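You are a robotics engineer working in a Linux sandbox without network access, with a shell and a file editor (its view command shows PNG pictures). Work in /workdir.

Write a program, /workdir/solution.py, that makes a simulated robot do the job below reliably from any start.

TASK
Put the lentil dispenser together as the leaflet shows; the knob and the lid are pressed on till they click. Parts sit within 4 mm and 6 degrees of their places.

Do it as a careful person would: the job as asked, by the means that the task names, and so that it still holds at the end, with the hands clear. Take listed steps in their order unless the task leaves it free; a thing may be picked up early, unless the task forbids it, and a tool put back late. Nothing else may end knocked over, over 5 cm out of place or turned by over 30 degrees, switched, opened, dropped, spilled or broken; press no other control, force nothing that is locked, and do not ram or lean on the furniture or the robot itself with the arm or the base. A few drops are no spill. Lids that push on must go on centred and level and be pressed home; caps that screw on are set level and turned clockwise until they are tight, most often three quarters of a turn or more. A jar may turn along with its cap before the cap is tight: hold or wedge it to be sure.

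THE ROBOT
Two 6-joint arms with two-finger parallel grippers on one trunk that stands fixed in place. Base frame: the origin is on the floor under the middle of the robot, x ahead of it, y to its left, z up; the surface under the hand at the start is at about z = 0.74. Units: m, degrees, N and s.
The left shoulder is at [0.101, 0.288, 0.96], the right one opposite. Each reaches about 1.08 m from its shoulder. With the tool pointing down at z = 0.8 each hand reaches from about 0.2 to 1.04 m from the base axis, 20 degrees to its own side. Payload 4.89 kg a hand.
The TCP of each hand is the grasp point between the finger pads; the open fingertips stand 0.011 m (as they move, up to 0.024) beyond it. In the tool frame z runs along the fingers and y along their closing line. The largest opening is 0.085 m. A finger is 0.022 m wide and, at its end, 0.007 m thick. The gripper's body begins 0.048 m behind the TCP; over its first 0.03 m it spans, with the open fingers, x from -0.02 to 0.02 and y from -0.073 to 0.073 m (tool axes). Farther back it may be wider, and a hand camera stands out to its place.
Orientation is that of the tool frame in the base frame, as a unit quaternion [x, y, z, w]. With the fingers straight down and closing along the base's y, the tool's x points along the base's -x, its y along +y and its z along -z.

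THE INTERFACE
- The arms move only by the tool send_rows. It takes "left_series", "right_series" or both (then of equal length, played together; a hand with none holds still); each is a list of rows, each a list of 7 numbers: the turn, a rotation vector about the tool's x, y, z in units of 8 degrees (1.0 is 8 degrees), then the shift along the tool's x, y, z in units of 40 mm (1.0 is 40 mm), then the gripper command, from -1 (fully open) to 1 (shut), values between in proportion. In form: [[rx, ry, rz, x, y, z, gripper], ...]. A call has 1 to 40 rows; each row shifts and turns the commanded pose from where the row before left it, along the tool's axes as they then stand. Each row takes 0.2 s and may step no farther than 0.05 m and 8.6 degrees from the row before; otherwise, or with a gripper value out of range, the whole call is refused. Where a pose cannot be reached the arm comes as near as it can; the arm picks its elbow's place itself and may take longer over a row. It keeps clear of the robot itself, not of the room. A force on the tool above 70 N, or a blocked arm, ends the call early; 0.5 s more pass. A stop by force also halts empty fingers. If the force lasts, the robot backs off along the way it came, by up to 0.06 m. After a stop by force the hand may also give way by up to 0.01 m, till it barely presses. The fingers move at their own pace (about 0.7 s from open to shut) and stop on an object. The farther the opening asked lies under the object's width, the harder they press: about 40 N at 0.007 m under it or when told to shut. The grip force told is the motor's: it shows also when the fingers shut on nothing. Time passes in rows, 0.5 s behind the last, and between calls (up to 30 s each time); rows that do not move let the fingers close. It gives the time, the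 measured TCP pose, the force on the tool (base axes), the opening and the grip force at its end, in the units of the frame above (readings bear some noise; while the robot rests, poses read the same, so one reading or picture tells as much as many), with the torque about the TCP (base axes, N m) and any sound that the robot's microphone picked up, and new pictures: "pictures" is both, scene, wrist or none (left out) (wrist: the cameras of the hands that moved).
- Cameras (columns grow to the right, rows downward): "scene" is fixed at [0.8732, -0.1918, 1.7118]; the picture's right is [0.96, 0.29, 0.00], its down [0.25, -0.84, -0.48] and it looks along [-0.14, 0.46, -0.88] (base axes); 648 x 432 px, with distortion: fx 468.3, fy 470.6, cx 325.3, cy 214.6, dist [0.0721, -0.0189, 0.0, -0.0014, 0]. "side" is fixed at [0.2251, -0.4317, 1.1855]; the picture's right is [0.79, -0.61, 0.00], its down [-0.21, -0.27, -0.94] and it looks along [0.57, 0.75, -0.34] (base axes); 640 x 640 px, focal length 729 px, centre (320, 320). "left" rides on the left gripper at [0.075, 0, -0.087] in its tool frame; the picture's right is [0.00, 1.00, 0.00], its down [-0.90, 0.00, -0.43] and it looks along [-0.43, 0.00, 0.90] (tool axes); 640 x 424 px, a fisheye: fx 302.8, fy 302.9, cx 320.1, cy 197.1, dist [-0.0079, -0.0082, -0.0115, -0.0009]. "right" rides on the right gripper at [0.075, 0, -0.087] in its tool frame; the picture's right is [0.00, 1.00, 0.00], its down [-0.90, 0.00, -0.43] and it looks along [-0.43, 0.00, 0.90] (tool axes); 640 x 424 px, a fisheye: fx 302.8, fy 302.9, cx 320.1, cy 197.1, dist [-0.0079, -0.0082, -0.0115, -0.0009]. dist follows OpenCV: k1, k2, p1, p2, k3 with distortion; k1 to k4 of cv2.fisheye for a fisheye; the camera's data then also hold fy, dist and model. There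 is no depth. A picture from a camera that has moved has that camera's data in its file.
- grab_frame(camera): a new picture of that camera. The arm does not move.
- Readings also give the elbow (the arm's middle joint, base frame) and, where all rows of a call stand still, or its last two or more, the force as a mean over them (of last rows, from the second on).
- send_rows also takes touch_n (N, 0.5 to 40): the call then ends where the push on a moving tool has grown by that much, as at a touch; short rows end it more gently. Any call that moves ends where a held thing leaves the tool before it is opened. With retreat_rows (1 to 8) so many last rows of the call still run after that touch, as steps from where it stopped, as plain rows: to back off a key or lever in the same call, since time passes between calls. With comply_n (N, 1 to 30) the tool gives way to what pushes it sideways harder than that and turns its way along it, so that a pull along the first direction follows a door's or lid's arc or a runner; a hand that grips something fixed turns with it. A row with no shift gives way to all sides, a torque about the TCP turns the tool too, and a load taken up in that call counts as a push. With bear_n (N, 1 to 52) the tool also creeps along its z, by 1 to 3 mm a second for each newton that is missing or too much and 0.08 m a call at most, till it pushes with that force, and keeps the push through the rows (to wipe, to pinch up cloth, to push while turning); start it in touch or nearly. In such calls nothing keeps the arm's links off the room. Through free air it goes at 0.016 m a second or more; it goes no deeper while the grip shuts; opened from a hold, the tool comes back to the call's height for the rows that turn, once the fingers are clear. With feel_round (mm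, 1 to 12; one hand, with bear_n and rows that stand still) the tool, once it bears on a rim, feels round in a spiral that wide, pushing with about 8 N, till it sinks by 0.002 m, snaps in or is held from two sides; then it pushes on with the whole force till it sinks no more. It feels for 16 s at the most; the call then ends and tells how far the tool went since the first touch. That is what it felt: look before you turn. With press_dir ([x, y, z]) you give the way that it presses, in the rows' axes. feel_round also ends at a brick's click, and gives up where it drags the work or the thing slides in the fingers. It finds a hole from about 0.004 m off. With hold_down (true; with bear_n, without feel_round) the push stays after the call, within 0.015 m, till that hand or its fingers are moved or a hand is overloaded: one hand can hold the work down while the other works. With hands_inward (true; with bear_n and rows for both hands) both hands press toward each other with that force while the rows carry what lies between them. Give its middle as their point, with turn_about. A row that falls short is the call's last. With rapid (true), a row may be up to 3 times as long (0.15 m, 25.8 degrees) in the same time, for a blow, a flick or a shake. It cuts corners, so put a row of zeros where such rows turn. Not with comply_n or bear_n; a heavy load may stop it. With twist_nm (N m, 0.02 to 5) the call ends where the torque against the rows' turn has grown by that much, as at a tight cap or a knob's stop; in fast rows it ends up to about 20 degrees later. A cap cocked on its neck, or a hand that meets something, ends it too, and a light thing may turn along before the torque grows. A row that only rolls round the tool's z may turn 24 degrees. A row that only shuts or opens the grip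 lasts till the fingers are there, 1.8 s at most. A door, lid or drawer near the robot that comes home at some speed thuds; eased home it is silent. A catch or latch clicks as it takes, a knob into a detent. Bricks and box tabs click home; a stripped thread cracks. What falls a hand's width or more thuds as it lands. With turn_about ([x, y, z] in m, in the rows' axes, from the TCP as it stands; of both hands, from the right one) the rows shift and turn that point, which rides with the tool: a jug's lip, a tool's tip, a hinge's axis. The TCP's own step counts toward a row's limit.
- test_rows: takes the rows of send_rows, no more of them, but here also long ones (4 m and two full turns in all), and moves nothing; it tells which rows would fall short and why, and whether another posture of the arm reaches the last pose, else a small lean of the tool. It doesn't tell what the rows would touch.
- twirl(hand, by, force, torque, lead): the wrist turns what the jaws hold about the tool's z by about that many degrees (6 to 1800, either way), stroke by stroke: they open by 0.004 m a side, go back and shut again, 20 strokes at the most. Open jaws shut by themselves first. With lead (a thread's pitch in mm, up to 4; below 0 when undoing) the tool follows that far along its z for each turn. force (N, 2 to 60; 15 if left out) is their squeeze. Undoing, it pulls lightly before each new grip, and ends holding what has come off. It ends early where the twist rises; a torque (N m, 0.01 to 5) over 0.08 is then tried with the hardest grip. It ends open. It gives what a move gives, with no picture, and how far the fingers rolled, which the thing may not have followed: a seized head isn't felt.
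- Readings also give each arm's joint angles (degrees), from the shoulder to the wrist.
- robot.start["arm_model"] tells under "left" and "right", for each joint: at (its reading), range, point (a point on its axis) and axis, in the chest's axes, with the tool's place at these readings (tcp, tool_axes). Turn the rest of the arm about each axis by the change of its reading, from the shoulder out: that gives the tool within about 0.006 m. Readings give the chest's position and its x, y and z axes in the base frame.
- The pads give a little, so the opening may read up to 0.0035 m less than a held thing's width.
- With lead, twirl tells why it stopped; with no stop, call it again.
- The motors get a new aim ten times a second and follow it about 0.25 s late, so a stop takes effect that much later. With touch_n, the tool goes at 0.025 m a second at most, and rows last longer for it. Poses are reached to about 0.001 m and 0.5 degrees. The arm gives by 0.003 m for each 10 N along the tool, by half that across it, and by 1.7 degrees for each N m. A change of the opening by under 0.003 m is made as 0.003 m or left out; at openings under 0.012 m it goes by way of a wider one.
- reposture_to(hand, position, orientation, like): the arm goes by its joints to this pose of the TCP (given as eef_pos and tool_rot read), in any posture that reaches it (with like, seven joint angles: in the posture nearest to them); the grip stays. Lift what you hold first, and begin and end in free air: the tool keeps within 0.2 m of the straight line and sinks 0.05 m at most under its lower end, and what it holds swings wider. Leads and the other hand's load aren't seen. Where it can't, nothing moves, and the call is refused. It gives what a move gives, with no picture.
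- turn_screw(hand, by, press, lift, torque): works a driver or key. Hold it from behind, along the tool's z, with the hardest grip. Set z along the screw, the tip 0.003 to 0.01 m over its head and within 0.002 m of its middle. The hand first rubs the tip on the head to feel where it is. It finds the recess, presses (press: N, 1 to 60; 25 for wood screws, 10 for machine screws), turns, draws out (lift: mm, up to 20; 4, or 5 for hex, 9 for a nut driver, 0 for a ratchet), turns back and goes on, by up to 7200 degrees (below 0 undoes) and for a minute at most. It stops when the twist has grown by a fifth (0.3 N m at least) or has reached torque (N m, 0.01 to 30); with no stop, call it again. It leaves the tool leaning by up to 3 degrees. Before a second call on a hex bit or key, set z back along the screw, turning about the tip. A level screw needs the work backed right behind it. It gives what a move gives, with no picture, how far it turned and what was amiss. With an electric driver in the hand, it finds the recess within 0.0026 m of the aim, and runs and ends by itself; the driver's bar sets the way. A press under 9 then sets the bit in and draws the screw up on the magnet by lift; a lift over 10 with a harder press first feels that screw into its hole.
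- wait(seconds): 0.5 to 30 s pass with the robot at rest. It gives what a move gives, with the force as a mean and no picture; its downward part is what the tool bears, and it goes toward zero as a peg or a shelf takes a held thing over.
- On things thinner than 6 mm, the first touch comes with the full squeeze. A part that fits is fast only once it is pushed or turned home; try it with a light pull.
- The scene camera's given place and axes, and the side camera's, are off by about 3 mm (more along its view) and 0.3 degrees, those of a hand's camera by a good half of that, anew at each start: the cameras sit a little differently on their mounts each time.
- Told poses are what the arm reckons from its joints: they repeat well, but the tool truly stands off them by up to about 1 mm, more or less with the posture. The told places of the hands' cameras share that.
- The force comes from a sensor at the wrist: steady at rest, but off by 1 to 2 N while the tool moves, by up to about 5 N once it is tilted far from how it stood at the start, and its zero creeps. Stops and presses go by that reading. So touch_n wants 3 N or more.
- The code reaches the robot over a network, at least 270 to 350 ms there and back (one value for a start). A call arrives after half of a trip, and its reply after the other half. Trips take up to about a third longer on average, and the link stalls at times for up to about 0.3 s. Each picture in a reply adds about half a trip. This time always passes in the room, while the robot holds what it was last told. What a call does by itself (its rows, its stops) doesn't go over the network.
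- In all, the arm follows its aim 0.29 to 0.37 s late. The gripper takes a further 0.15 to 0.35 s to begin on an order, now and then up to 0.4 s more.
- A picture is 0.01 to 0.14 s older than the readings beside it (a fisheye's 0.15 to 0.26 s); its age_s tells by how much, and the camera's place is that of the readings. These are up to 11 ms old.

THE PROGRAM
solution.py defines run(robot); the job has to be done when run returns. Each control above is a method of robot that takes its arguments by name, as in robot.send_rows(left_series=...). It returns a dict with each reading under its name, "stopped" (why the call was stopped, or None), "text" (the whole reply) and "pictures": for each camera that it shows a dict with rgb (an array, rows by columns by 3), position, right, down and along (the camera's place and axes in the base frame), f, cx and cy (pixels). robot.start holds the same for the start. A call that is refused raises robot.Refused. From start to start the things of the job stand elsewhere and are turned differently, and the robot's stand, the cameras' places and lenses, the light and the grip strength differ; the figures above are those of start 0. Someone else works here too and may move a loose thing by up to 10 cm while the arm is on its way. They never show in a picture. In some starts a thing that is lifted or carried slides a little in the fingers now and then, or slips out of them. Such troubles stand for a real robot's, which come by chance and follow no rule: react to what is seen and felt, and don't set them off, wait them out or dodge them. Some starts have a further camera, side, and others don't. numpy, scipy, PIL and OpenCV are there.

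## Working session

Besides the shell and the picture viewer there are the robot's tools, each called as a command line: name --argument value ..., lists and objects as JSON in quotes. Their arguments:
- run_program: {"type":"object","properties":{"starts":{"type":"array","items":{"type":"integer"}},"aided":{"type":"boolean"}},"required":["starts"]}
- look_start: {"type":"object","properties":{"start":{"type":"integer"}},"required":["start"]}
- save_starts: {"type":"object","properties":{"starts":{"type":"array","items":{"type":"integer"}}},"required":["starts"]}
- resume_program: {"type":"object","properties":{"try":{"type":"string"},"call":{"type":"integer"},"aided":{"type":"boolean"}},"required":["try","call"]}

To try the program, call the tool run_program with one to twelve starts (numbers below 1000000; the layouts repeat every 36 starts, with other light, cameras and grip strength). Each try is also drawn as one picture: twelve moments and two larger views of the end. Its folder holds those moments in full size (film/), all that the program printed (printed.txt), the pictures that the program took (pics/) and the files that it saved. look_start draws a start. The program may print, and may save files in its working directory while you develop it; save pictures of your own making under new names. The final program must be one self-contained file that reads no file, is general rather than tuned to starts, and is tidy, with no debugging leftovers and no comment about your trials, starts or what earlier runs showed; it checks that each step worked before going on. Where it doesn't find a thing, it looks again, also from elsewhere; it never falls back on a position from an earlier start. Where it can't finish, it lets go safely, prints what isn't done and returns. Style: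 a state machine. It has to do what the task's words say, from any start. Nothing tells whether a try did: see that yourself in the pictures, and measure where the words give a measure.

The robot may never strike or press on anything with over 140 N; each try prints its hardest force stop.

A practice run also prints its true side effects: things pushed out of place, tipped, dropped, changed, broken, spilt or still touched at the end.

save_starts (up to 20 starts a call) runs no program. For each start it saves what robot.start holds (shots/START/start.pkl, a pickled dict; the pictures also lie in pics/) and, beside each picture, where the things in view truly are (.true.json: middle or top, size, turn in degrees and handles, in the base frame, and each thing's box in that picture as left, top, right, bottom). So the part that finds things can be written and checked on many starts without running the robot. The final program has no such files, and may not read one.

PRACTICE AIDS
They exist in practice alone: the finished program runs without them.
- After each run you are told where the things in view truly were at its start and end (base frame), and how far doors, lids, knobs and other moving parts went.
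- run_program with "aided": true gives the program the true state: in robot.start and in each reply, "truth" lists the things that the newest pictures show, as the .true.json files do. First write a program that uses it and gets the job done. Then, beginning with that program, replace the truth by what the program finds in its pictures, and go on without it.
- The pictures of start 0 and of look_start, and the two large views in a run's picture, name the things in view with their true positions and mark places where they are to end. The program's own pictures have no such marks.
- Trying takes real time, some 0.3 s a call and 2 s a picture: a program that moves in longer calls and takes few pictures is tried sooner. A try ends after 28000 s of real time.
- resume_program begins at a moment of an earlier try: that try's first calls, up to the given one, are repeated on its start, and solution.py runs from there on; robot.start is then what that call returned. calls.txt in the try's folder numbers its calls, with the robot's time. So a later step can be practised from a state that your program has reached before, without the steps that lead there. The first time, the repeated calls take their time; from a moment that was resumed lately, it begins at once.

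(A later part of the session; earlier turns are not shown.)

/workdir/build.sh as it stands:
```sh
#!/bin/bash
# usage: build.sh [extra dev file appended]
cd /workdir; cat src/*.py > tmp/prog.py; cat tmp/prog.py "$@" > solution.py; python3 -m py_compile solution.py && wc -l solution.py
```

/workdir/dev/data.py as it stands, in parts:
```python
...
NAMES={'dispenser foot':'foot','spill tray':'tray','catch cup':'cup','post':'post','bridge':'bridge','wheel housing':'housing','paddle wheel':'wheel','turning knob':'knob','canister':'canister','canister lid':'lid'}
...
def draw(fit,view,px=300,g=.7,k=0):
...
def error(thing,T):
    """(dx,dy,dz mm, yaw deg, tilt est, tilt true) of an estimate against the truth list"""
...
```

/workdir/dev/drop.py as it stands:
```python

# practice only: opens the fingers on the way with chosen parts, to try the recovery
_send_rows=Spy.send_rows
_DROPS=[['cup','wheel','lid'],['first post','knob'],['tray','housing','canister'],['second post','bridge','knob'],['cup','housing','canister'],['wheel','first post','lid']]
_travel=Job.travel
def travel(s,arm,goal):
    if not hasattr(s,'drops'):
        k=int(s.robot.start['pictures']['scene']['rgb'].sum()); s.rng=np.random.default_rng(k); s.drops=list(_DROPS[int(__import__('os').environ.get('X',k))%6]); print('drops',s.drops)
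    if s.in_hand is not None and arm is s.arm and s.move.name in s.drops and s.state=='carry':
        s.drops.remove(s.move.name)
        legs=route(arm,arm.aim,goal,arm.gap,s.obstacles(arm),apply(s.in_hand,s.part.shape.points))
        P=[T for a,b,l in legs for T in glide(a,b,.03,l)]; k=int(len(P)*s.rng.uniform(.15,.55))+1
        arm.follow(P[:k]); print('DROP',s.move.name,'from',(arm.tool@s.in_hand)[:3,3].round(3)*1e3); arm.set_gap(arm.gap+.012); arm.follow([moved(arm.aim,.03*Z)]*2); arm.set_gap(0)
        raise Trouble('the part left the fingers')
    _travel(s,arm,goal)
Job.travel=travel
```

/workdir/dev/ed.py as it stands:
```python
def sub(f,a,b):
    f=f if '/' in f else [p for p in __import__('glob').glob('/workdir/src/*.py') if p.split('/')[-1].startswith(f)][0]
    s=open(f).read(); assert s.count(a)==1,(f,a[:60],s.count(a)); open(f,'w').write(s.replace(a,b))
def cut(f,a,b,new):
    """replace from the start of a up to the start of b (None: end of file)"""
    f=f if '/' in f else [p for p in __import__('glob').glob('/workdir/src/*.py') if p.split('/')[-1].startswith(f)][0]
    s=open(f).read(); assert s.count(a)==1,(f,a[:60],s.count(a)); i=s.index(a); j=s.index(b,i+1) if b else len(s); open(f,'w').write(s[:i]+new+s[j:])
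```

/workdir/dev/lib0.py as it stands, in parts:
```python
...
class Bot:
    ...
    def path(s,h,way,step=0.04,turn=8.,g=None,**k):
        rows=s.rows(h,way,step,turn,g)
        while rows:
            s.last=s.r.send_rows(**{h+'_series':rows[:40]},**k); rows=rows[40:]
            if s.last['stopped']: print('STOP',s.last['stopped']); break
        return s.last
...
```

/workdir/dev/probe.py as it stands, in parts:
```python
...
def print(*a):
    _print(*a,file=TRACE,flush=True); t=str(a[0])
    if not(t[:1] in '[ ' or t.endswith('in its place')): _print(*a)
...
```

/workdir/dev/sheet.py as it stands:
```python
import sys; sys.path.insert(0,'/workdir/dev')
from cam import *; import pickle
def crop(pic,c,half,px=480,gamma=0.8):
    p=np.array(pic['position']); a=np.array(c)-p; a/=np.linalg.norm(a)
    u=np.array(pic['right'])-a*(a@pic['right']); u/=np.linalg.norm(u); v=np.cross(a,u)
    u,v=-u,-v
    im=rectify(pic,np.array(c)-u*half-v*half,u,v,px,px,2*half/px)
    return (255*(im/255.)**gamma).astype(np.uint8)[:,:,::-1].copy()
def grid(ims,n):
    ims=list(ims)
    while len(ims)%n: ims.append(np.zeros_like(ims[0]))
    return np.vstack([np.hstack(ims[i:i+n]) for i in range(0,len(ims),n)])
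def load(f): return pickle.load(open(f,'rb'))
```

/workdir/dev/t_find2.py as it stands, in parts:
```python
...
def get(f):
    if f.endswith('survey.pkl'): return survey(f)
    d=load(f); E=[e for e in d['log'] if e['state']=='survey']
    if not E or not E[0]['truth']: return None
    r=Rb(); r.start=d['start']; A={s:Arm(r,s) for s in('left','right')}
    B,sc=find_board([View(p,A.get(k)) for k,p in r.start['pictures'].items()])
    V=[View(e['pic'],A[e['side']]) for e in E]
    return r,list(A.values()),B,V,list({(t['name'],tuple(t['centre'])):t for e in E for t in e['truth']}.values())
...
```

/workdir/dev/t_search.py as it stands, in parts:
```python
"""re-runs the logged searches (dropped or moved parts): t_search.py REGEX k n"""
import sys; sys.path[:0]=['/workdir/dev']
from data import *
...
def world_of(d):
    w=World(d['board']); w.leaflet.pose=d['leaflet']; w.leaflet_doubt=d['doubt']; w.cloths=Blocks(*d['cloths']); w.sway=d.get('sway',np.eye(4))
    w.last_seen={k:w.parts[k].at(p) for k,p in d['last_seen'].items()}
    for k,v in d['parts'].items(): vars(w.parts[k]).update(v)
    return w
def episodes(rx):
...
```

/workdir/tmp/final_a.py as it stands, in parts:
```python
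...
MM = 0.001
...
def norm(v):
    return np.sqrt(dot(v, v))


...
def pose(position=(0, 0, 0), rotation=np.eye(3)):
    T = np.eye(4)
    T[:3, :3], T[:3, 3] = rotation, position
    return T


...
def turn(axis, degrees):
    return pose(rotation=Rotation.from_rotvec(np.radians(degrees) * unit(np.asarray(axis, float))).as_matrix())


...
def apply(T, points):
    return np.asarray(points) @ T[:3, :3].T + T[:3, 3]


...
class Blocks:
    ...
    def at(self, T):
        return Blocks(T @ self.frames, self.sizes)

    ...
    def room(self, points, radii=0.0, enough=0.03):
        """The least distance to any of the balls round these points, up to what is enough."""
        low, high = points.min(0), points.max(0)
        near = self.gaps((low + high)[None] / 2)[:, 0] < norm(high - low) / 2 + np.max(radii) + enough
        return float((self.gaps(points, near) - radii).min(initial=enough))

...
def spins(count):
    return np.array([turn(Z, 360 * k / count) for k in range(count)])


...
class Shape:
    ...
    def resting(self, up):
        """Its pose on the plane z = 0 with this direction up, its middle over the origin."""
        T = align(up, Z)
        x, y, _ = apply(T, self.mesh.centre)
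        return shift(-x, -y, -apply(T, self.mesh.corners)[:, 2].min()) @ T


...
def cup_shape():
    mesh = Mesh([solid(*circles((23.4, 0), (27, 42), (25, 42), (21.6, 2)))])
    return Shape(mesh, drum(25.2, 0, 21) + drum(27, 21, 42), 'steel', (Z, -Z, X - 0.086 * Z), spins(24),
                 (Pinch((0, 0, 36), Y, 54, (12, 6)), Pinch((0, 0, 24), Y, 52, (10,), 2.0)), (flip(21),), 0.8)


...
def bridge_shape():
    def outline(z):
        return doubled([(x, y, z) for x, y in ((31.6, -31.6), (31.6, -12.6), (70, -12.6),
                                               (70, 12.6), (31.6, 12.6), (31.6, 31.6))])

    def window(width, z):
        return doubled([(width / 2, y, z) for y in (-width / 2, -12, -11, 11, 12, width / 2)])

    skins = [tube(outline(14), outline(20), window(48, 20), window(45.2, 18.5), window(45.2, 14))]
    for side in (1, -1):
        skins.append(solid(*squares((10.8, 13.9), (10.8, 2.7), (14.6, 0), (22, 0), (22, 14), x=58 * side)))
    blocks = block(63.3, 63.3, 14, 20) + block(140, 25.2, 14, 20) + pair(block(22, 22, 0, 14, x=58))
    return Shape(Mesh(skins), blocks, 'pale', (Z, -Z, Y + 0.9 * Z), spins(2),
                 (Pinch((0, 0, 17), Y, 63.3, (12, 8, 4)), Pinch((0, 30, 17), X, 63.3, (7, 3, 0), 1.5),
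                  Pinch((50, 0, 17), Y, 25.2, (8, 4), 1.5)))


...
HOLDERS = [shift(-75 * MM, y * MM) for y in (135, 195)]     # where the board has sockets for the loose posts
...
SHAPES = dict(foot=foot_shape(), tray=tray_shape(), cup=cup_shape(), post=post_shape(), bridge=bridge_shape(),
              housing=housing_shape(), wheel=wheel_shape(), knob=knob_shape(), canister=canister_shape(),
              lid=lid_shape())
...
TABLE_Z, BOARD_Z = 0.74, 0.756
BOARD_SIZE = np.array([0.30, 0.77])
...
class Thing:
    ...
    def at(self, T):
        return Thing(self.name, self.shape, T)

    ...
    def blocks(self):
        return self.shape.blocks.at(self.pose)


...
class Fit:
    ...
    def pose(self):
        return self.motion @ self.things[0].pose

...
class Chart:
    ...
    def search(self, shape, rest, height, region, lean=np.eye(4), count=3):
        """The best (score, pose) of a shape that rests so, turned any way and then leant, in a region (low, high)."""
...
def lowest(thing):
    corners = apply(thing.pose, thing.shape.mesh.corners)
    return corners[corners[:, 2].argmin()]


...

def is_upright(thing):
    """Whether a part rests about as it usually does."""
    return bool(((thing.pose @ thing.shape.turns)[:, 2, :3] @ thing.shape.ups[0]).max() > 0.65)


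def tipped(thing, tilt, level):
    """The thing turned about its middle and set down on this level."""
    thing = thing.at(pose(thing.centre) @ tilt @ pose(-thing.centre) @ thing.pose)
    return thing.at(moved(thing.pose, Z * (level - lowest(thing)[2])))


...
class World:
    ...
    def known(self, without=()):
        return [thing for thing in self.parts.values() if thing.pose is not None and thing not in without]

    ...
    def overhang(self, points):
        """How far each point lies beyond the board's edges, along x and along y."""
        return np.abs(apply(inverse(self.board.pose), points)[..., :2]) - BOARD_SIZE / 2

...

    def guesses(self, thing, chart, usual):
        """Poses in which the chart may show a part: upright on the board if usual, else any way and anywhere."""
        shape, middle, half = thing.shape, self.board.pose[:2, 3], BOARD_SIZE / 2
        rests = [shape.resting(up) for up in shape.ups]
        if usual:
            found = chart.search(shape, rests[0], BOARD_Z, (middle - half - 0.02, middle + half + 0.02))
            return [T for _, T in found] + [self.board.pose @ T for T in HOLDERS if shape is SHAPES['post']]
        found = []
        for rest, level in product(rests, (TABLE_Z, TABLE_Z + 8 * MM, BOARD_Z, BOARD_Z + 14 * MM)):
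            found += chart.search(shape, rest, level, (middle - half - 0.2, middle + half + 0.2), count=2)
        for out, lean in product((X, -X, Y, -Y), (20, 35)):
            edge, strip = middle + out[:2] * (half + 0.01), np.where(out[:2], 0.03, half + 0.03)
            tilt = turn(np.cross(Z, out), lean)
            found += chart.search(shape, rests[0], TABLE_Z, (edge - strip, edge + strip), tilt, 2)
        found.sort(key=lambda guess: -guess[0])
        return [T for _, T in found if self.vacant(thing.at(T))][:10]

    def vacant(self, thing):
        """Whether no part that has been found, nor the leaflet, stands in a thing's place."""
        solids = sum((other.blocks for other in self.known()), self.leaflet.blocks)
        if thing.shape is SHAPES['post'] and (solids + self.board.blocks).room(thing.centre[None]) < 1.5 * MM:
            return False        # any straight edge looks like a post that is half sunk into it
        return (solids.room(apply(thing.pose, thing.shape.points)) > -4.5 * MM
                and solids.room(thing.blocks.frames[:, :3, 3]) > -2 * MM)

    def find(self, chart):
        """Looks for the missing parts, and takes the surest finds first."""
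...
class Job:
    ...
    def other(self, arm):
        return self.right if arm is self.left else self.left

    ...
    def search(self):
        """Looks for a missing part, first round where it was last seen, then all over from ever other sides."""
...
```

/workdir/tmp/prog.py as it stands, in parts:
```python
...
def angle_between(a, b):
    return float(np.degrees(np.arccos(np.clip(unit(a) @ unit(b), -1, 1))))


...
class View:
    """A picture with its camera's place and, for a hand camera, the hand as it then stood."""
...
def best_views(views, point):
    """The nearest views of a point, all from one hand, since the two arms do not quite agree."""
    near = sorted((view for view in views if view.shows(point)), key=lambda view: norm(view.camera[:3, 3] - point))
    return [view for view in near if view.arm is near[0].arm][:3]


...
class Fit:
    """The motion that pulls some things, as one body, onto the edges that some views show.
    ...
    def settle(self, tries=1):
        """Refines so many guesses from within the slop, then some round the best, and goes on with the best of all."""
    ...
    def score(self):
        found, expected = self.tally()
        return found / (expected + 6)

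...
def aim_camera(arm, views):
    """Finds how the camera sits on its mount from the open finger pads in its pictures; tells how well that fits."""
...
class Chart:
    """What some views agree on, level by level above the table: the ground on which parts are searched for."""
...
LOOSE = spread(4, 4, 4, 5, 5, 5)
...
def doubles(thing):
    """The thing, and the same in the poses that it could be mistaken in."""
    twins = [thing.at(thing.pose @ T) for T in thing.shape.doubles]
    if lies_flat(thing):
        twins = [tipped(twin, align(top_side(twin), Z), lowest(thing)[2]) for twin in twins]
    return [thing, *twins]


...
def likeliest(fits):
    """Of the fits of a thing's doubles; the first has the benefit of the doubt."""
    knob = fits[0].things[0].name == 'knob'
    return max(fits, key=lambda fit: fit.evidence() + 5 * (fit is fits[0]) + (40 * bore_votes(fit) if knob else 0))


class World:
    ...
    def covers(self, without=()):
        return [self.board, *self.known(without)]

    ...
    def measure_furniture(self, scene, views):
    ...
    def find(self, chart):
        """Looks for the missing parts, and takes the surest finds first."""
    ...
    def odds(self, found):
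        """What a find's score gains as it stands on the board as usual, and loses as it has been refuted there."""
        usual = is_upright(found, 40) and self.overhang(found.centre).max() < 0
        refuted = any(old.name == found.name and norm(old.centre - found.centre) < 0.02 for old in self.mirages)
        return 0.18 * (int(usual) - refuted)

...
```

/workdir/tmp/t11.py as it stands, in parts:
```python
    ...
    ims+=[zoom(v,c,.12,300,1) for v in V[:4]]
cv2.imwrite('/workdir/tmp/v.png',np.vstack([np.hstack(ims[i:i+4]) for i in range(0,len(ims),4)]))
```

```bash
cd /workdir; cat > tmp/e3.py <<'E'
import sys; sys.path[:0]=['/workdir/dev']
from ed import *
cut('e','    def guesses(self','    def vacant(','''    def guesses(self, thing, chart, usual):
        """A part as the chart may show it: upright on the board if usual, else lying or leaning in any way."""
        shape, middle, half = thing.shape, self.board.pose[:2, 3], BOARD_SIZE / 2
        rests, on_board = [shape.resting(up) for up in shape.ups], (middle - half - 0.02, middle + half + 0.02)
        if usual:
            poses = [T for _, T in chart.search(shape, rests[0], BOARD_Z, on_board)]
            return list(map(thing.at, poses + [self.board.pose @ T for T in HOLDERS if shape is SHAPES['post']]))
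        fallen, propped = [], []
        for rest, level in product(rests, (TABLE_Z, TABLE_Z + 8 * MM, BOARD_Z, BOARD_Z + 14 * MM)):
            fallen += chart.search(shape, rest, level, (middle - half - 0.2, middle + half + 0.2), count=2)
        for out, lean in product((X, -X, Y, -Y), (20, 35)):
            edge, strip = middle + out[:2] * (half + 0.01), np.where(out[:2], 0.03, half + 0.03)
            tilt = turn(np.cross(Z, out), lean)
            fallen += chart.search(shape, rests[0], TABLE_Z, (edge - strip, edge + strip), tilt, 2)
        props = sum((other.blocks for other in self.known()), self.board.blocks[1:])
        for rest, axis, lean in product(rests, spins(8)[:, :3, 0], (16, 32)) if thing.name in self.last_seen else ():
            propped += [(score, T) for score, T in chart.search(shape, rest, BOARD_Z, on_board, turn(axis, lean), 2)
                        if props.room(apply(T, shape.points)) < 5 * MM]

        def best(found, count):
            ranked = (thing.at(T) for _, T in sorted(found, key=lambda guess: -guess[0]))
            return list(islice(filter(self.vacant, ranked), count))

        return best(fallen, 10) + best(propped, 4)

''')
sub('e',"self.overhang(found.centre).max() < 0\n","self.overhang(found.centre).max() < 15 * MM\n")
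E
python3 tmp/e3.py; ./build.sh >/dev/null; cp tmp/final_a.py solution.py
(python3 dev/t_find2.py 'start(107|110|26|15|123|0)/' 0 2 > tmp/g0.txt & python3 dev/t_find2.py 'start(107|110|26|15|123|0)/' 1 2 > tmp/g1.txt; wait); cat tmp/g0.txt tmp/g1.txt
(timeout 450 python3 dev/t_search.py . 0 2 > tmp/s0.txt 2>&1 & timeout 450 python3 dev/t_search.py . 1 2 > tmp/s1.txt 2>&1; wait); cat tmp/s0.txt tmp/s1.txt | sort | cut -c1-130 > tmp/s_after.txt; wc -l tmp/s_after.txt; grep -E '!|MISS|\?' tmp/s_after.txt
```

```text
start0 18s fo83 tr79 cu85? fi74 se59 br69? ho71 wh80 kn68 ![ 2. -5. -0.  0.  0.  0.] ca83 li76
start26 16s fo71 tr68 cu61 fi70 se60 br67 ho68 wh77 kn71 ca80 li59?
start110 18s fo71 tr42 cu55? ![ -1.   0.  -0.   0. 180.   0.] fi45 se49 ![-2.  6.  0.  0.  0.  0.] br58? ho58 wh84 kn73 ca81 li84
start15 18s fo75 tr72 cu69 fi69 se55 br65? ho62? ![ -1.  -1.  -0. -85.  90.  90.] wh73 kn72 ca83 li86
start107 19s fo82 tr75 cu76 fi58 se52? br69 ho65 wh82 kn70 ca65 li85
start123 19s fo76 tr77 cu71 fi72 se51 br66? ho45? ![-46. 216.  33. -26.   4.  90.] wh74 kn54 ca79 li82
87 tmp/s_after.txt
025_start1:127 3v 3s bridge 64? [ 1. -1.  0. -0.  7.  8.]
025_start9:130 3v 3s cup 37? ![  46. -261.  -20.    0.  180.   86.]
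025_start9:137 9v 5s cup 39? ![  49. -257.  -20.    0.  180.   86.]
025_start9:156 9v 5s cup 46? ![161. 528.   4.   0.  95.  86.]
025_start9:93 3v 3s cup 41? [ 3. -1.  4.  0. 95. 86.]
026_start15:155 3v 5s bridge 67? [0. 0. 1. 0. 8. 8.]
026_start26:112 9v 8s tray 68? [ 1.  0. -2. -0. 23. 20.]
026_start26:136 3v 3s lid 42? ![-3.  3. 14. -1.  5.  0.]
026_start26:60 3v 6s tray:MISSING [([0.833, 0.493, 0.944], 0), ([0.825, 0.478, 0.944], 1), ([0.836, 0.466, 0.943], 0)]
026_start26:66 9v 9s tray 40? ![ -66. -272. -192.  -80.   28.    0.]
030_start111:138 3v 2s second post 69? [  0.  -2.   0. -34.  90.  90.]
030_start111:216 3v 3s bridge 69? [ 0. -1.  2.  0.  9.  8.]
030_start113:227 3v 9s housing 78? [-0.  0. -0. 24. 90. 90.]
030_start118:217 3v 8s housing 78? [-0.  0. -0. 26. 90. 90.]
030_start118:530 3v 2s knob 50? [  1.  -1.  -0.   0. 180. 180.]
031_start110:170 9v 5s second post 43? [-1. -1. -0. -3.  0.  0.]
031_start110:211 3v 2s second post 42? [-1. -1. -0.  1.  0.  0.]
031_start50:46 3v 4s tray 62? [-1. -1. -5.  0. 10.  0.]
032_start63:321 3v 7s canister 52? [ -1.   0.  -0. -17.  90.  90.]
032_start68:375 3v 3s lid:MISSING [([0.029, 0.364, 0.016], 153)]
032_start68:382 9v 5s lid:MISSING [([0.029, 0.364, 0.016], 153)]
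032_start68:401 9v 6s lid 53? ![ 557. -452.  748.    9.   19.  153.]
032_start68:426 9v 5s lid:MISSING [([0.029, 0.364, 0.016], 153)]
032_start84:151 3v 11s bridge 63? [ 1. -1. -0. -0.  0.  0.]
035_start111:201 3v 9s bridge 68? [ 1. -1. -0. -0. 29. 29.]
035_start111:211 9v 12s bridge 72? [ 1. -1.  1. -0. 28. 29.]
035_start111:235 9v 12s bridge 70? [ 1. -1. -0. -0. 29. 29.]
035_start111:259 9v 12s bridge 73? [ 1. -1.  0. -1. 28. 29.]
035_start123:28 3v 7s housing:MISSING [([0.98, -0.02, 0.768], 90)]
035_start123:34 9v 9s housing:MISSING [([0.98, -0.02, 0.768], 90)]
035_start123:54 9v 10s housing 62? [  3.  -0.  -0. -61.  90.  90.]
035_start59:351 3v 7s canister 63? [-0. -1.  0. -9. 90. 90.]
036_start111:201 3v 9s bridge 71? [ 1. -1.  0. -0. 28. 29.]
```

```bash
cd /workdir; cat > tmp/e4.py <<'E'
import sys; sys.path[:0]=['/workdir/dev']
from ed import *
cut('e','''

        def best(found, count):''','    def vacant(','''
        return self.shortlist(thing, fallen, 24) + self.shortlist(thing, propped, 4)

    def shortlist(self, thing, found, count):
        """A part in the best of the poses found for it where there is room, with no more than five at one spot."""
        kept = []
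        for _, T in sorted(found, key=lambda guess: -guess[0]):
            guess = thing.at(T)
            if sum(norm(guess.centre - other.centre) < 0.025 for other in kept) < 5 and self.vacant(guess):
                kept.append(guess)
        return kept[:count]

''')
sub('e',"middle + half + 0.2), count=2)","middle + half + 0.2))")
E
python3 tmp/e4.py; ./build.sh >/dev/null; cp tmp/final_a.py solution.py
(python3 dev/t_find2.py 'start(107|110|26|15|123|0)/' 0 2 > tmp/g0.txt & python3 dev/t_find2.py 'start(107|110|26|15|123|0)/' 1 2 > tmp/g1.txt; wait); cat tmp/g0.txt tmp/g1.txt
(timeout 450 python3 dev/t_search.py . 0 2 > tmp/s0.txt 2>&1 & timeout 450 python3 dev/t_search.py . 1 2 > tmp/s1.txt 2>&1; wait); cat tmp/s0.txt tmp/s1.txt | sort | cut -c1-130 > tmp/s_after.txt; wc -l tmp/s_after.txt; grep -E '!|MISS' tmp/s_after.txt; grep 025_start9 tmp/s_after.txt
```

```text
start0 18s fo83 tr79 cu85? fi74 se59 br69? ho71 wh80 kn68 ![ 2. -5. -0.  0.  0.  0.] ca83 li76
start26 16s fo71 tr68 cu61 fi70 se60 br67 ho68 wh77 kn71 ca80 li59?
start110 18s fo71 tr42 cu55? ![ -1.   0.  -0.   0. 180.   0.] fi45 se49 ![-2.  6.  0.  0.  0.  0.] br58? ho58 wh84 kn73 ca81 li84
start15 17s fo75 tr72 cu69 fi69 se55 br65? ho62? ![ -1.  -1.  -0. -85.  90.  90.] wh73 kn72 ca83 li86
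start107 18s fo82 tr75 cu76 fi58 se52? br69 ho65 wh82 kn70 ca65 li85
start123 19s fo76 tr77 cu71 fi72 se51 br66? ho45? ![-46. 216.  33. -26.   4.  90.] wh74 kn54 ca79 li82
87 tmp/s_after.txt
025_start9:130 3v 3s cup 37? ![  46. -261.  -20.    0.  180.   86.]
025_start9:137 9v 6s cup 37? ![  61. -267.  -20.    0.  180.   86.]
025_start9:156 9v 5s cup 46? ![161. 528.   4.   0.  95.  86.]
026_start26:136 3v 3s lid 42? ![-3.  3. 14. -1.  5.  0.]
026_start26:60 3v 6s tray:MISSING [([0.833, 0.493, 0.944], 0), ([0.825, 0.478, 0.944], 1), ([0.836, 0.466, 0.943], 0)]
026_start26:66 9v 9s tray 40? ![ -66. -272. -192.  -80.   28.    0.]
032_start68:375 3v 3s lid:MISSING [([0.029, 0.364, 0.016], 153)]
032_start68:382 9v 5s lid:MISSING [([0.029, 0.364, 0.016], 153)]
032_start68:401 9v 6s lid 53? ![ 557. -452.  748.    9.   19.  153.]
032_start68:426 9v 5s lid:MISSING [([0.029, 0.364, 0.016], 153)]
035_start123:34 9v 12s housing 42? ![-46. 216.  32. -28.   1.  90.]
025_start9:130 3v 3s cup 37? ![  46. -261.  -20.    0.  180.   86.]
025_start9:137 9v 6s cup 37? ![  61. -267.  -20.    0.  180.   86.]
025_start9:156 9v 5s cup 46? ![161. 528.   4.   0.  95.  86.]
025_start9:93 3v 3s cup 41? [ 3. -1.  4.  0. 95. 86.]
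```

```bash
cd /workdir; cat > tmp/t12.py <<'E'
import sys; sys.path[:0]=['/workdir/dev']
from t_search import *
import t_find2
def show(W,V,T,p,ims):
    ch=Chart(V,W.board.pose); t=[t for t in T if NAMES.get(t['name'])==p.name.split()[-1]][0]; p.pose=None; R=[]
    for g in W.guesses(p,ch,False):
        vs=best_views(V,g.centre); f=likeliest([Fit([x],LOOSE,vs,W.covers()).settle() for x in doubles(g)]); R.append((f.score(),f,len(vs),W.odds(p.at(f.pose)),error(p.at(f.pose),[t]),W.vacant(p.at(f.pose))))
    R.sort(key=lambda r:-r[0]-r[3])
    for i,r in enumerate(R):
        if i<3 or norm(r[4][:2])<15: print('  ',i,round(r[0],2),*r[2:])
    f=R[0][1]; ims+=[draw(f,v,200) for v in f.views]+[np.zeros((200,200,3),np.uint8)]*(3-len(f.views))
    good=[r for r in R if norm(r[4][:2])<15]
    f=good[0][1] if good else f; ims+=[draw(f,v,200) for v in f.views]+[np.zeros((200,200,3),np.uint8)]*(3-len(f.views))
ims=[]
r,A,B,V,T=t_find2.get('/workdir/runs/035_start123/log.pkl')
for a in A: aim_camera(a,[v for v in V if v.arm is a][:3])
W=World(B); W.measure_furniture(View(r.start['pictures']['scene']),V[3:]); ch=Chart(V,W.board.pose); W.find(ch); show(W,V,T,W.parts['housing'],ims)
for tag,snap,V,T in episodes('025_start9'):
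    print(tag); W=world_of(snap); show(W,V,T,W.parts['cup'],ims)
cv2.imwrite('/workdir/tmp/v.png',np.vstack([np.hstack(ims[i:i+6]) for i in range(0,len(ims),6)]))
E
python3 tmp/t12.py
```

```text
   0 0.42 3 0.18 [-46. 216.  33. -28.   2.  90.] True
   1 0.59 3 0.0 [  4.  -0.  -2. -39.  89.  90.] True
   2 0.57 3 0.0 [  2.  -0.   0. -46.  89.  90.] True
   6 0.35 2 0.0 [-10.  -3.  14.  45.  90.  90.] True
   12 0.28 2 0.0 [ -8.  -2.  10. -21.   1.  90.] True
025_start9:93
   0 0.77 3 0.0 [ 3. -0. -0.  0. 88. 86.] True
   1 0.74 3 0.0 [ 4. -0. -1.  0. 89. 86.] True
   2 0.42 1 0.0 [  35. -245.  -12.    0.    2.   86.] True
025_start9:130
   0 0.41 1 0.0 [  46. -260.  -19.    0.  179.   86.] True
   1 0.4 1 0.0 [  43. -244.  -12.    0.    2.   86.] True
   2 0.39 1 0.0 [  49. -248.  -20.    0.    2.   86.] True
025_start9:137
   0 0.32 3 0.18 [184. 161. -12.   0.  35.  86.] False
   1 0.4 2 0.0 [  63. -268.  -12.    0.  178.   86.] True
   2 0.4 3 0.0 [166. 528.  -0.   0.  87.  86.] True
025_start9:156
   0 0.54 3 0.0 [162. 529.   7.   0.  87.  86.] True
   1 0.52 2 0.0 [-0.  3.  2.  0. 94. 86.] True
   2 0.5 2 0.0 [ 104. -320.    7.    0.  178.   86.] True
   3 0.31 2 0.18 [ -2.   1. -20.   0.   2.  86.] True
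   5 0.47 2 0.0 [ 1.  6. 17.  0. 95. 86.] True
   9 0.4 2 0.0 [ -4.  -1. -12.   0. 179.  86.] True
   13 0.39 2 0.0 [-2.  0. -4.  0. 96. 86.] True
```

View /workdir/tmp/v.png

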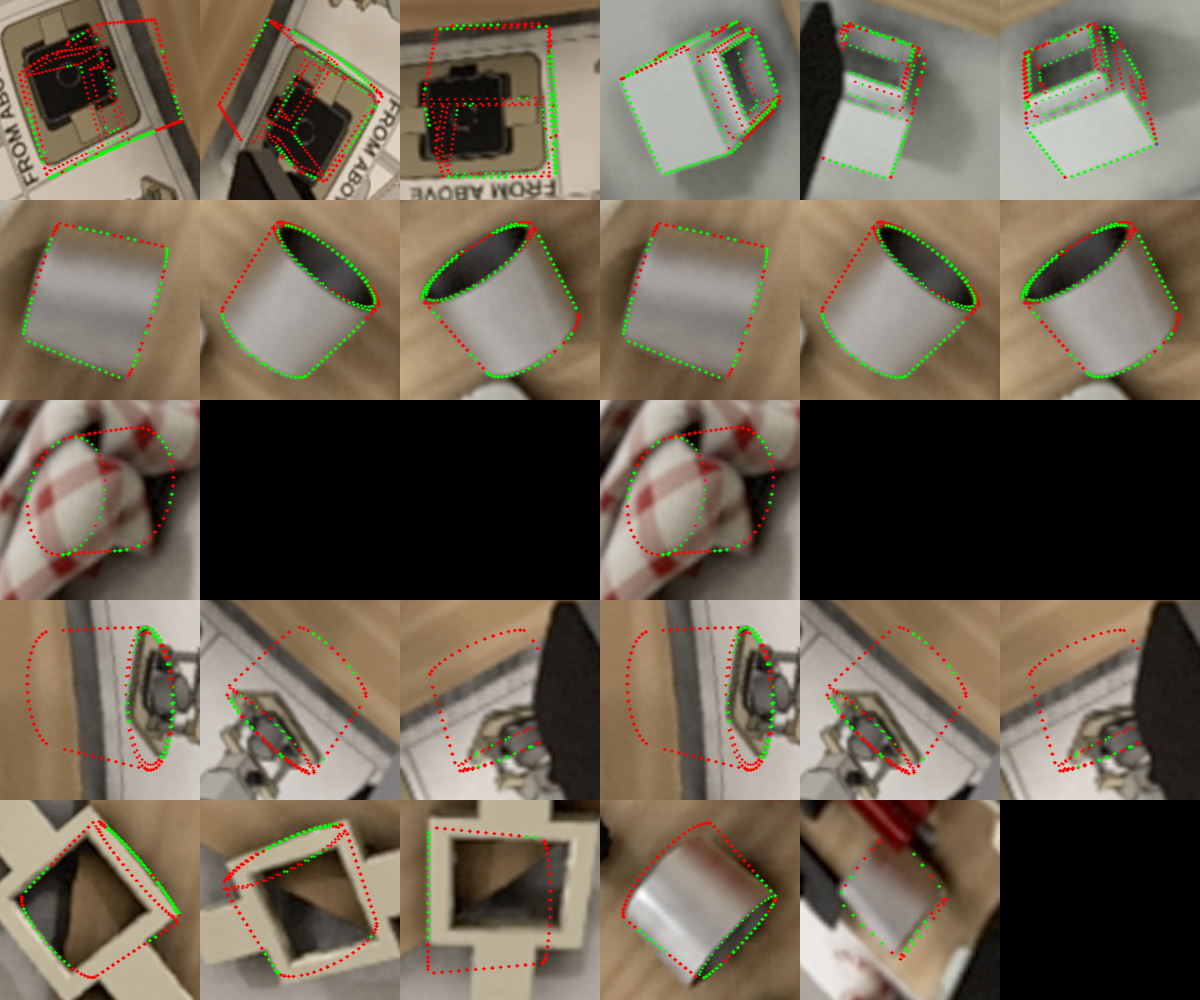

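```bash
cd /workdir; cat > tmp/t13.py <<'E'
import sys; sys.path[:0]=['/workdir/dev']
from data import *
from collections import defaultdict
C=defaultdict(set)
for f in sorted(glob.glob('/workdir/runs/0[2-9]*/log.pkl')):
    for e in load(f)['log']:
        if e['state'] in('survey','search','confirm','approach'):
            for t in e['truth']:
                n=NAMES.get(t['name'])
                if n and t['tilt']>3 and t['centre'][2]<0.81: C[n,int(t['tilt'])].add(f.split('/')[3])
for k in sorted(C): print(k,len(C[k]),sorted(C[k])[:2])
for n,s in SHAPES.items(): print(n,[round(angle_between(u,Z)) for u in s.ups])
E
python3 tmp/t13.py
```

```text
('bridge', 8) 31 ['025_start1', '025_start9']
('bridge', 29) 2 ['035_start111', '036_start111']
('canister', 90) 3 ['032_start63', '032_start68']
('cup', 34) 1 ['029_start76']
('cup', 35) 1 ['026_start0']
('cup', 86) 1 ['025_start9']
('housing', 90) 6 ['026_start15', '028_start15']
('housing', 177) 1 ['032_start68']
('knob', 83) 1 ['032_start68']
('knob', 87) 3 ['028_start17', '030_start118']
('knob', 180) 4 ['026_start17', '028_start17']
('lid', 24) 1 ['028_start26']
('lid', 25) 2 ['026_start26', '028_start26']
('lid', 153) 1 ['032_start68']
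('post', 90) 1 ['030_start111']
('post', 180) 1 ['030_start111']
('tray', 20) 1 ['026_start26']
('wheel', 83) 1 ['032_start68']
('wheel', 90) 64 ['025_start1', '025_start9']
foot [0]
tray [0, 180]
cup [0, 180, 95]
post [0, 90]
bridge [0, 180, 48]
housing [0, 180, 90, 90]
wheel [90]
knob [0, 180, 90]
canister [0, 180, 90]
lid [0, 180]
```

```bash
cd /workdir; cat > tmp/e5.py <<'E'
import sys; sys.path[:0]=['/workdir/dev']
from ed import *
sub('b',"X - 0.086 * Z","X + 0.086 * Z")
sub('b',"(Z, -Z, Y + 0.9 * Z)","(Z, -Z)")
cut('e','def is_upright(thing','def tipped(','''def is_upright(thing):
    """Whether a part rests about as it usually does."""
    return bool(((thing.pose @ thing.shape.turns)[:, 2, :3] @ thing.shape.ups[0]).max() > 0.7)


''')
sub('e',"usual = is_upright(found, 40) and self.overhang(found.centre).max() < 15 * MM","usual = is_upright(found) and self.overhang(found.centre).max() < 0")
E
python3 tmp/e5.py; ./build.sh >/dev/null; cp tmp/final_a.py solution.py
(python3 dev/t_find2.py 'start(107|110|26|15|123|0|76|62|98)/' 0 2 > tmp/g0.txt & python3 dev/t_find2.py 'start(107|110|26|15|123|0|76|62|98)/' 1 2 > tmp/g1.txt; wait); cat tmp/g0.txt tmp/g1.txt
(timeout 450 python3 dev/t_search.py . 0 2 > tmp/s0.txt 2>&1 & timeout 450 python3 dev/t_search.py . 1 2 > tmp/s1.txt 2>&1; wait); cat tmp/s0.txt tmp/s1.txt | sort | cut -c1-130 > tmp/s_after.txt; wc -l tmp/s_after.txt; grep -E '!|MISS' tmp/s_after.txt; grep -E '025_start9|start111:2' tmp/s_after.txt
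```

```text
start0 19s fo83 tr79 cu85? fi74 se59 br69? ho71 wh80 kn68 ![ 2. -5. -0.  0.  0.  0.] ca83 li76
start26 16s fo71 tr64 cu61 fi70 se60 br67 ho68 wh77 kn71 ca80 li44? ![163. 533.  20.  -1.   3.  25.]
start76 16s fo73 tr78 cu78? fi62 se51 br61? ho74 wh38 kn86 ca83 li92
start123 17s fo76 tr77 cu71 fi72 se51 br66? ho58? ![  3.  -0.  -0. -32.  90.  90.] wh74 kn54 ca79 li82
start15 18s fo75 tr72 cu69 fi69 se55 br65? ho62? ![ -1.  -1.  -0. -85.  90.  90.] wh73 kn72 ca83 li86
start107 19s fo82 tr75 cu76 fi58 se52? br69 ho65 wh82 kn70 ca65 li85
start110 18s fo71 tr42 cu55? ![ -1.   0.  -0.   0. 180.   0.] fi45 se49 ![-2.  6.  0.  0.  0.  0.] br58? ho58 wh84 kn73 ca81 li84
87 tmp/s_after.txt
025_start9:130 3v 3s cup 37? ![  46. -261.  -20.    0.  180.   86.]
025_start9:137 9v 6s cup 37? ![  61. -267.  -20.    0.  180.   86.]
026_start26:136 3v 3s lid 42? ![-3.  3. 14. -1.  5.  0.]
026_start26:60 3v 6s tray:MISSING [([0.833, 0.493, 0.944], 0), ([0.825, 0.478, 0.944], 1), ([0.836, 0.466, 0.943], 0)]
026_start26:66 9v 10s tray 40? ![ -66. -272. -192.  -80.   28.    0.]
032_start68:375 3v 3s lid:MISSING [([0.029, 0.364, 0.016], 153)]
032_start68:382 9v 5s lid:MISSING [([0.029, 0.364, 0.016], 153)]
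032_start68:401 9v 6s lid 53? ![ 557. -452.  748.    9.   19.  153.]
032_start68:426 9v 5s lid:MISSING [([0.029, 0.364, 0.016], 153)]
035_start123:34 9v 12s housing 42? ![-46. 216.  32. -28.   1.  90.]
025_start9:130 3v 3s cup 37? ![  46. -261.  -20.    0.  180.   86.]
025_start9:137 9v 6s cup 37? ![  61. -267.  -20.    0.  180.   86.]
025_start9:156 9v 6s cup 78? [-1.  0.  0.  0. 85. 86.]
025_start9:93 3v 3s cup 69? [ 3. -0.  0.  0. 85. 86.]
030_start111:216 3v 3s bridge 69? [ 0. -1.  2.  0.  9.  8.]
035_start111:201 3v 7s bridge 68? [ 1. -1. -0. -0. 29. 29.]
035_start111:211 9v 9s bridge 72? [ 1. -1.  0. -0. 28. 29.]
035_start111:235 9v 9s bridge 71? [ 1. -1. -0. -0. 29. 29.]
035_start111:259 9v 9s bridge 73? [ 1. -1.  0. -1. 28. 29.]
036_start111:201 3v 6s bridge 70? [ 1. -1. -0. -0. 28. 29.]
```

```bash
cd /workdir; cat > tmp/e6.py <<'E'
import sys; sys.path[:0]=['/workdir/dev']
from ed import *
sub('e',"usual = is_upright(found) and self.overhang(found.centre).max() < 0","on_board = lowest(found)[2] < BOARD_Z + 7 * MM and self.overhang(found.centre).max() < 15 * MM")
sub('e',"return 0.18 * (int(usual) - refuted)","return 0.18 * (int(on_board and is_upright(found)) - refuted)")
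E
python3 tmp/e6.py; ./build.sh >/dev/null; cp tmp/final_a.py solution.py
(timeout 570 python3 dev/t_find2.py . 0 2 > tmp/f0.txt 2>&1 & timeout 570 python3 dev/t_find2.py . 1 2 > tmp/f1.txt 2>&1; wait); wc -l tmp/f?.txt; cat tmp/f0.txt tmp/f1.txt | grep -E '!|MISS|Trace|Error' | cut -c1-200
```

```text
  27 tmp/f0.txt
  29 tmp/f1.txt
  56 total
start0 19s fo83 tr79 cu85? fi74 se59 br69? ho71 wh80 kn68 ![ 2. -5. -0.  0.  0.  0.] ca83 li76
start9 16s fo79 tr68 cu63? ![  1.   1.  -0.   0. 180.   0.] fi65 ![ 0. -0.  0.  5.  0.  0.] se54 br65? ho69 wh69 kn73 ca83 li73
start120 17s fo64 tr67 ![-0.  6.  0.  0.  0.  0.] cu68 fi65 se57 br66? ho62 wh67 kn72 ca86 li94
start66 12s fo76 tr76 cu78 fi67 se56 br66 ho67 wh75 kn77 ca84 ![ 1. -4. -0.  0.  0.  0.] li94
start70 15s fo71 tr66 cu62 fi71 se54 br56 ho60 wh78 kn68 ca74 li60? ![ 6.  5. -8.  1. 11.  0.]
start122 16s fo71 tr67 cu58? ![  0.   0.   0.   0. 180.   0.] fi61 se55 br56? ho66 wh69 kn68 ca84 li68
start15 19s fo75 tr72 cu69 fi69 se55 br65? ho62? ![ -1.  -1.  -0. -85.  90.  90.] wh73 kn72 ca83 li86
start110 18s fo71 tr42 cu55? ![ -1.   0.  -0.   0. 180.   0.] fi45 se49 ![-2.  6.  0.  0.  0.  0.] br58? ho58 wh84 kn73 ca81 li84
start45 15s fo71 tr64 cu55? ![ -0.  -2. -11.   0.  16.   0.] fi62 se49 br62? ho58 wh75 kn75 ca83 li81
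start50 16s fo78 tr58? ![ 1. -3. -6.  1.  9.  0.] cu60 fi62 se54 br62? ho71 wh73 kn79 ca86 li74
start58 16s fo80 tr53 cu57? ![ -0.   0.   0.   0. 180.   0.] fi60 se45? br64 ho62 wh73 kn68 ca81 li77
start123 17s fo76 tr77 cu71 fi72 se51 br66? ho58? ![  3.  -0.  -0. -32.  90.  90.] wh74 kn54 ca79 li82
start130 13s fo75 tr65 cu60? ![  0.   1.   0.   0. 180.   0.] fi56 se52 br60 ho78 wh67 kn84 ca88 li82
start137 16s fo75 tr88 cu67 fi60 se60 br66? ho75 wh71 kn65 ![-3. -4. -0.  0.  0.  0.] ca78 li92
```

```bash
cd /workdir; (timeout 450 python3 dev/t_search.py . 0 2 > tmp/s0.txt 2>&1 & timeout 450 python3 dev/t_search.py . 1 2 > tmp/s1.txt 2>&1; wait); cat tmp/s0.txt tmp/s1.txt | sort | cut -c1-130 > tmp/s_after.txt; wc -l tmp/s_after.txt; grep -E '!|MISS' tmp/s_after.txt
```

```text
87 tmp/s_after.txt
025_start9:130 3v 3s cup 37? ![  46. -261.  -20.    0.  180.   86.]
025_start9:137 9v 6s cup 37? ![  61. -267.  -20.    0.  180.   86.]
026_start26:136 3v 3s lid 42? ![-3.  3. 14. -1.  5.  0.]
026_start26:60 3v 5s tray:MISSING [([0.833, 0.493, 0.944], 0), ([0.825, 0.478, 0.944], 1), ([0.836, 0.466, 0.943], 0)]
026_start26:66 9v 10s tray 40? ![ -66. -272. -192.  -80.   28.    0.]
032_start68:375 3v 3s lid:MISSING [([0.029, 0.364, 0.016], 153)]
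032_start68:382 9v 6s lid:MISSING [([0.029, 0.364, 0.016], 153)]
032_start68:401 9v 6s lid 53? ![ 557. -452.  748.    9.   19.  153.]
032_start68:426 9v 5s lid:MISSING [([0.029, 0.364, 0.016], 153)]
035_start123:34 9v 13s housing 42? ![-46. 216.  32. -28.   1.  90.]
```

```bash
cd /workdir; sed -e "s/s.rng.uniform(.15,.55)/s.rng.uniform(.55,.85)/" -e "s/^_DROPS=.*/_DROPS=[['cup','bridge'],['first post','wheel'],['tray','housing'],['second post','canister'],['bridge','knob'],['cup','housing']]/" dev/drop.py > dev/drop2.py; ./build.sh dev/probe.py dev/drop2.py; awk 'length>120' tmp/prog.py
```

```text
2425 solution.py
```

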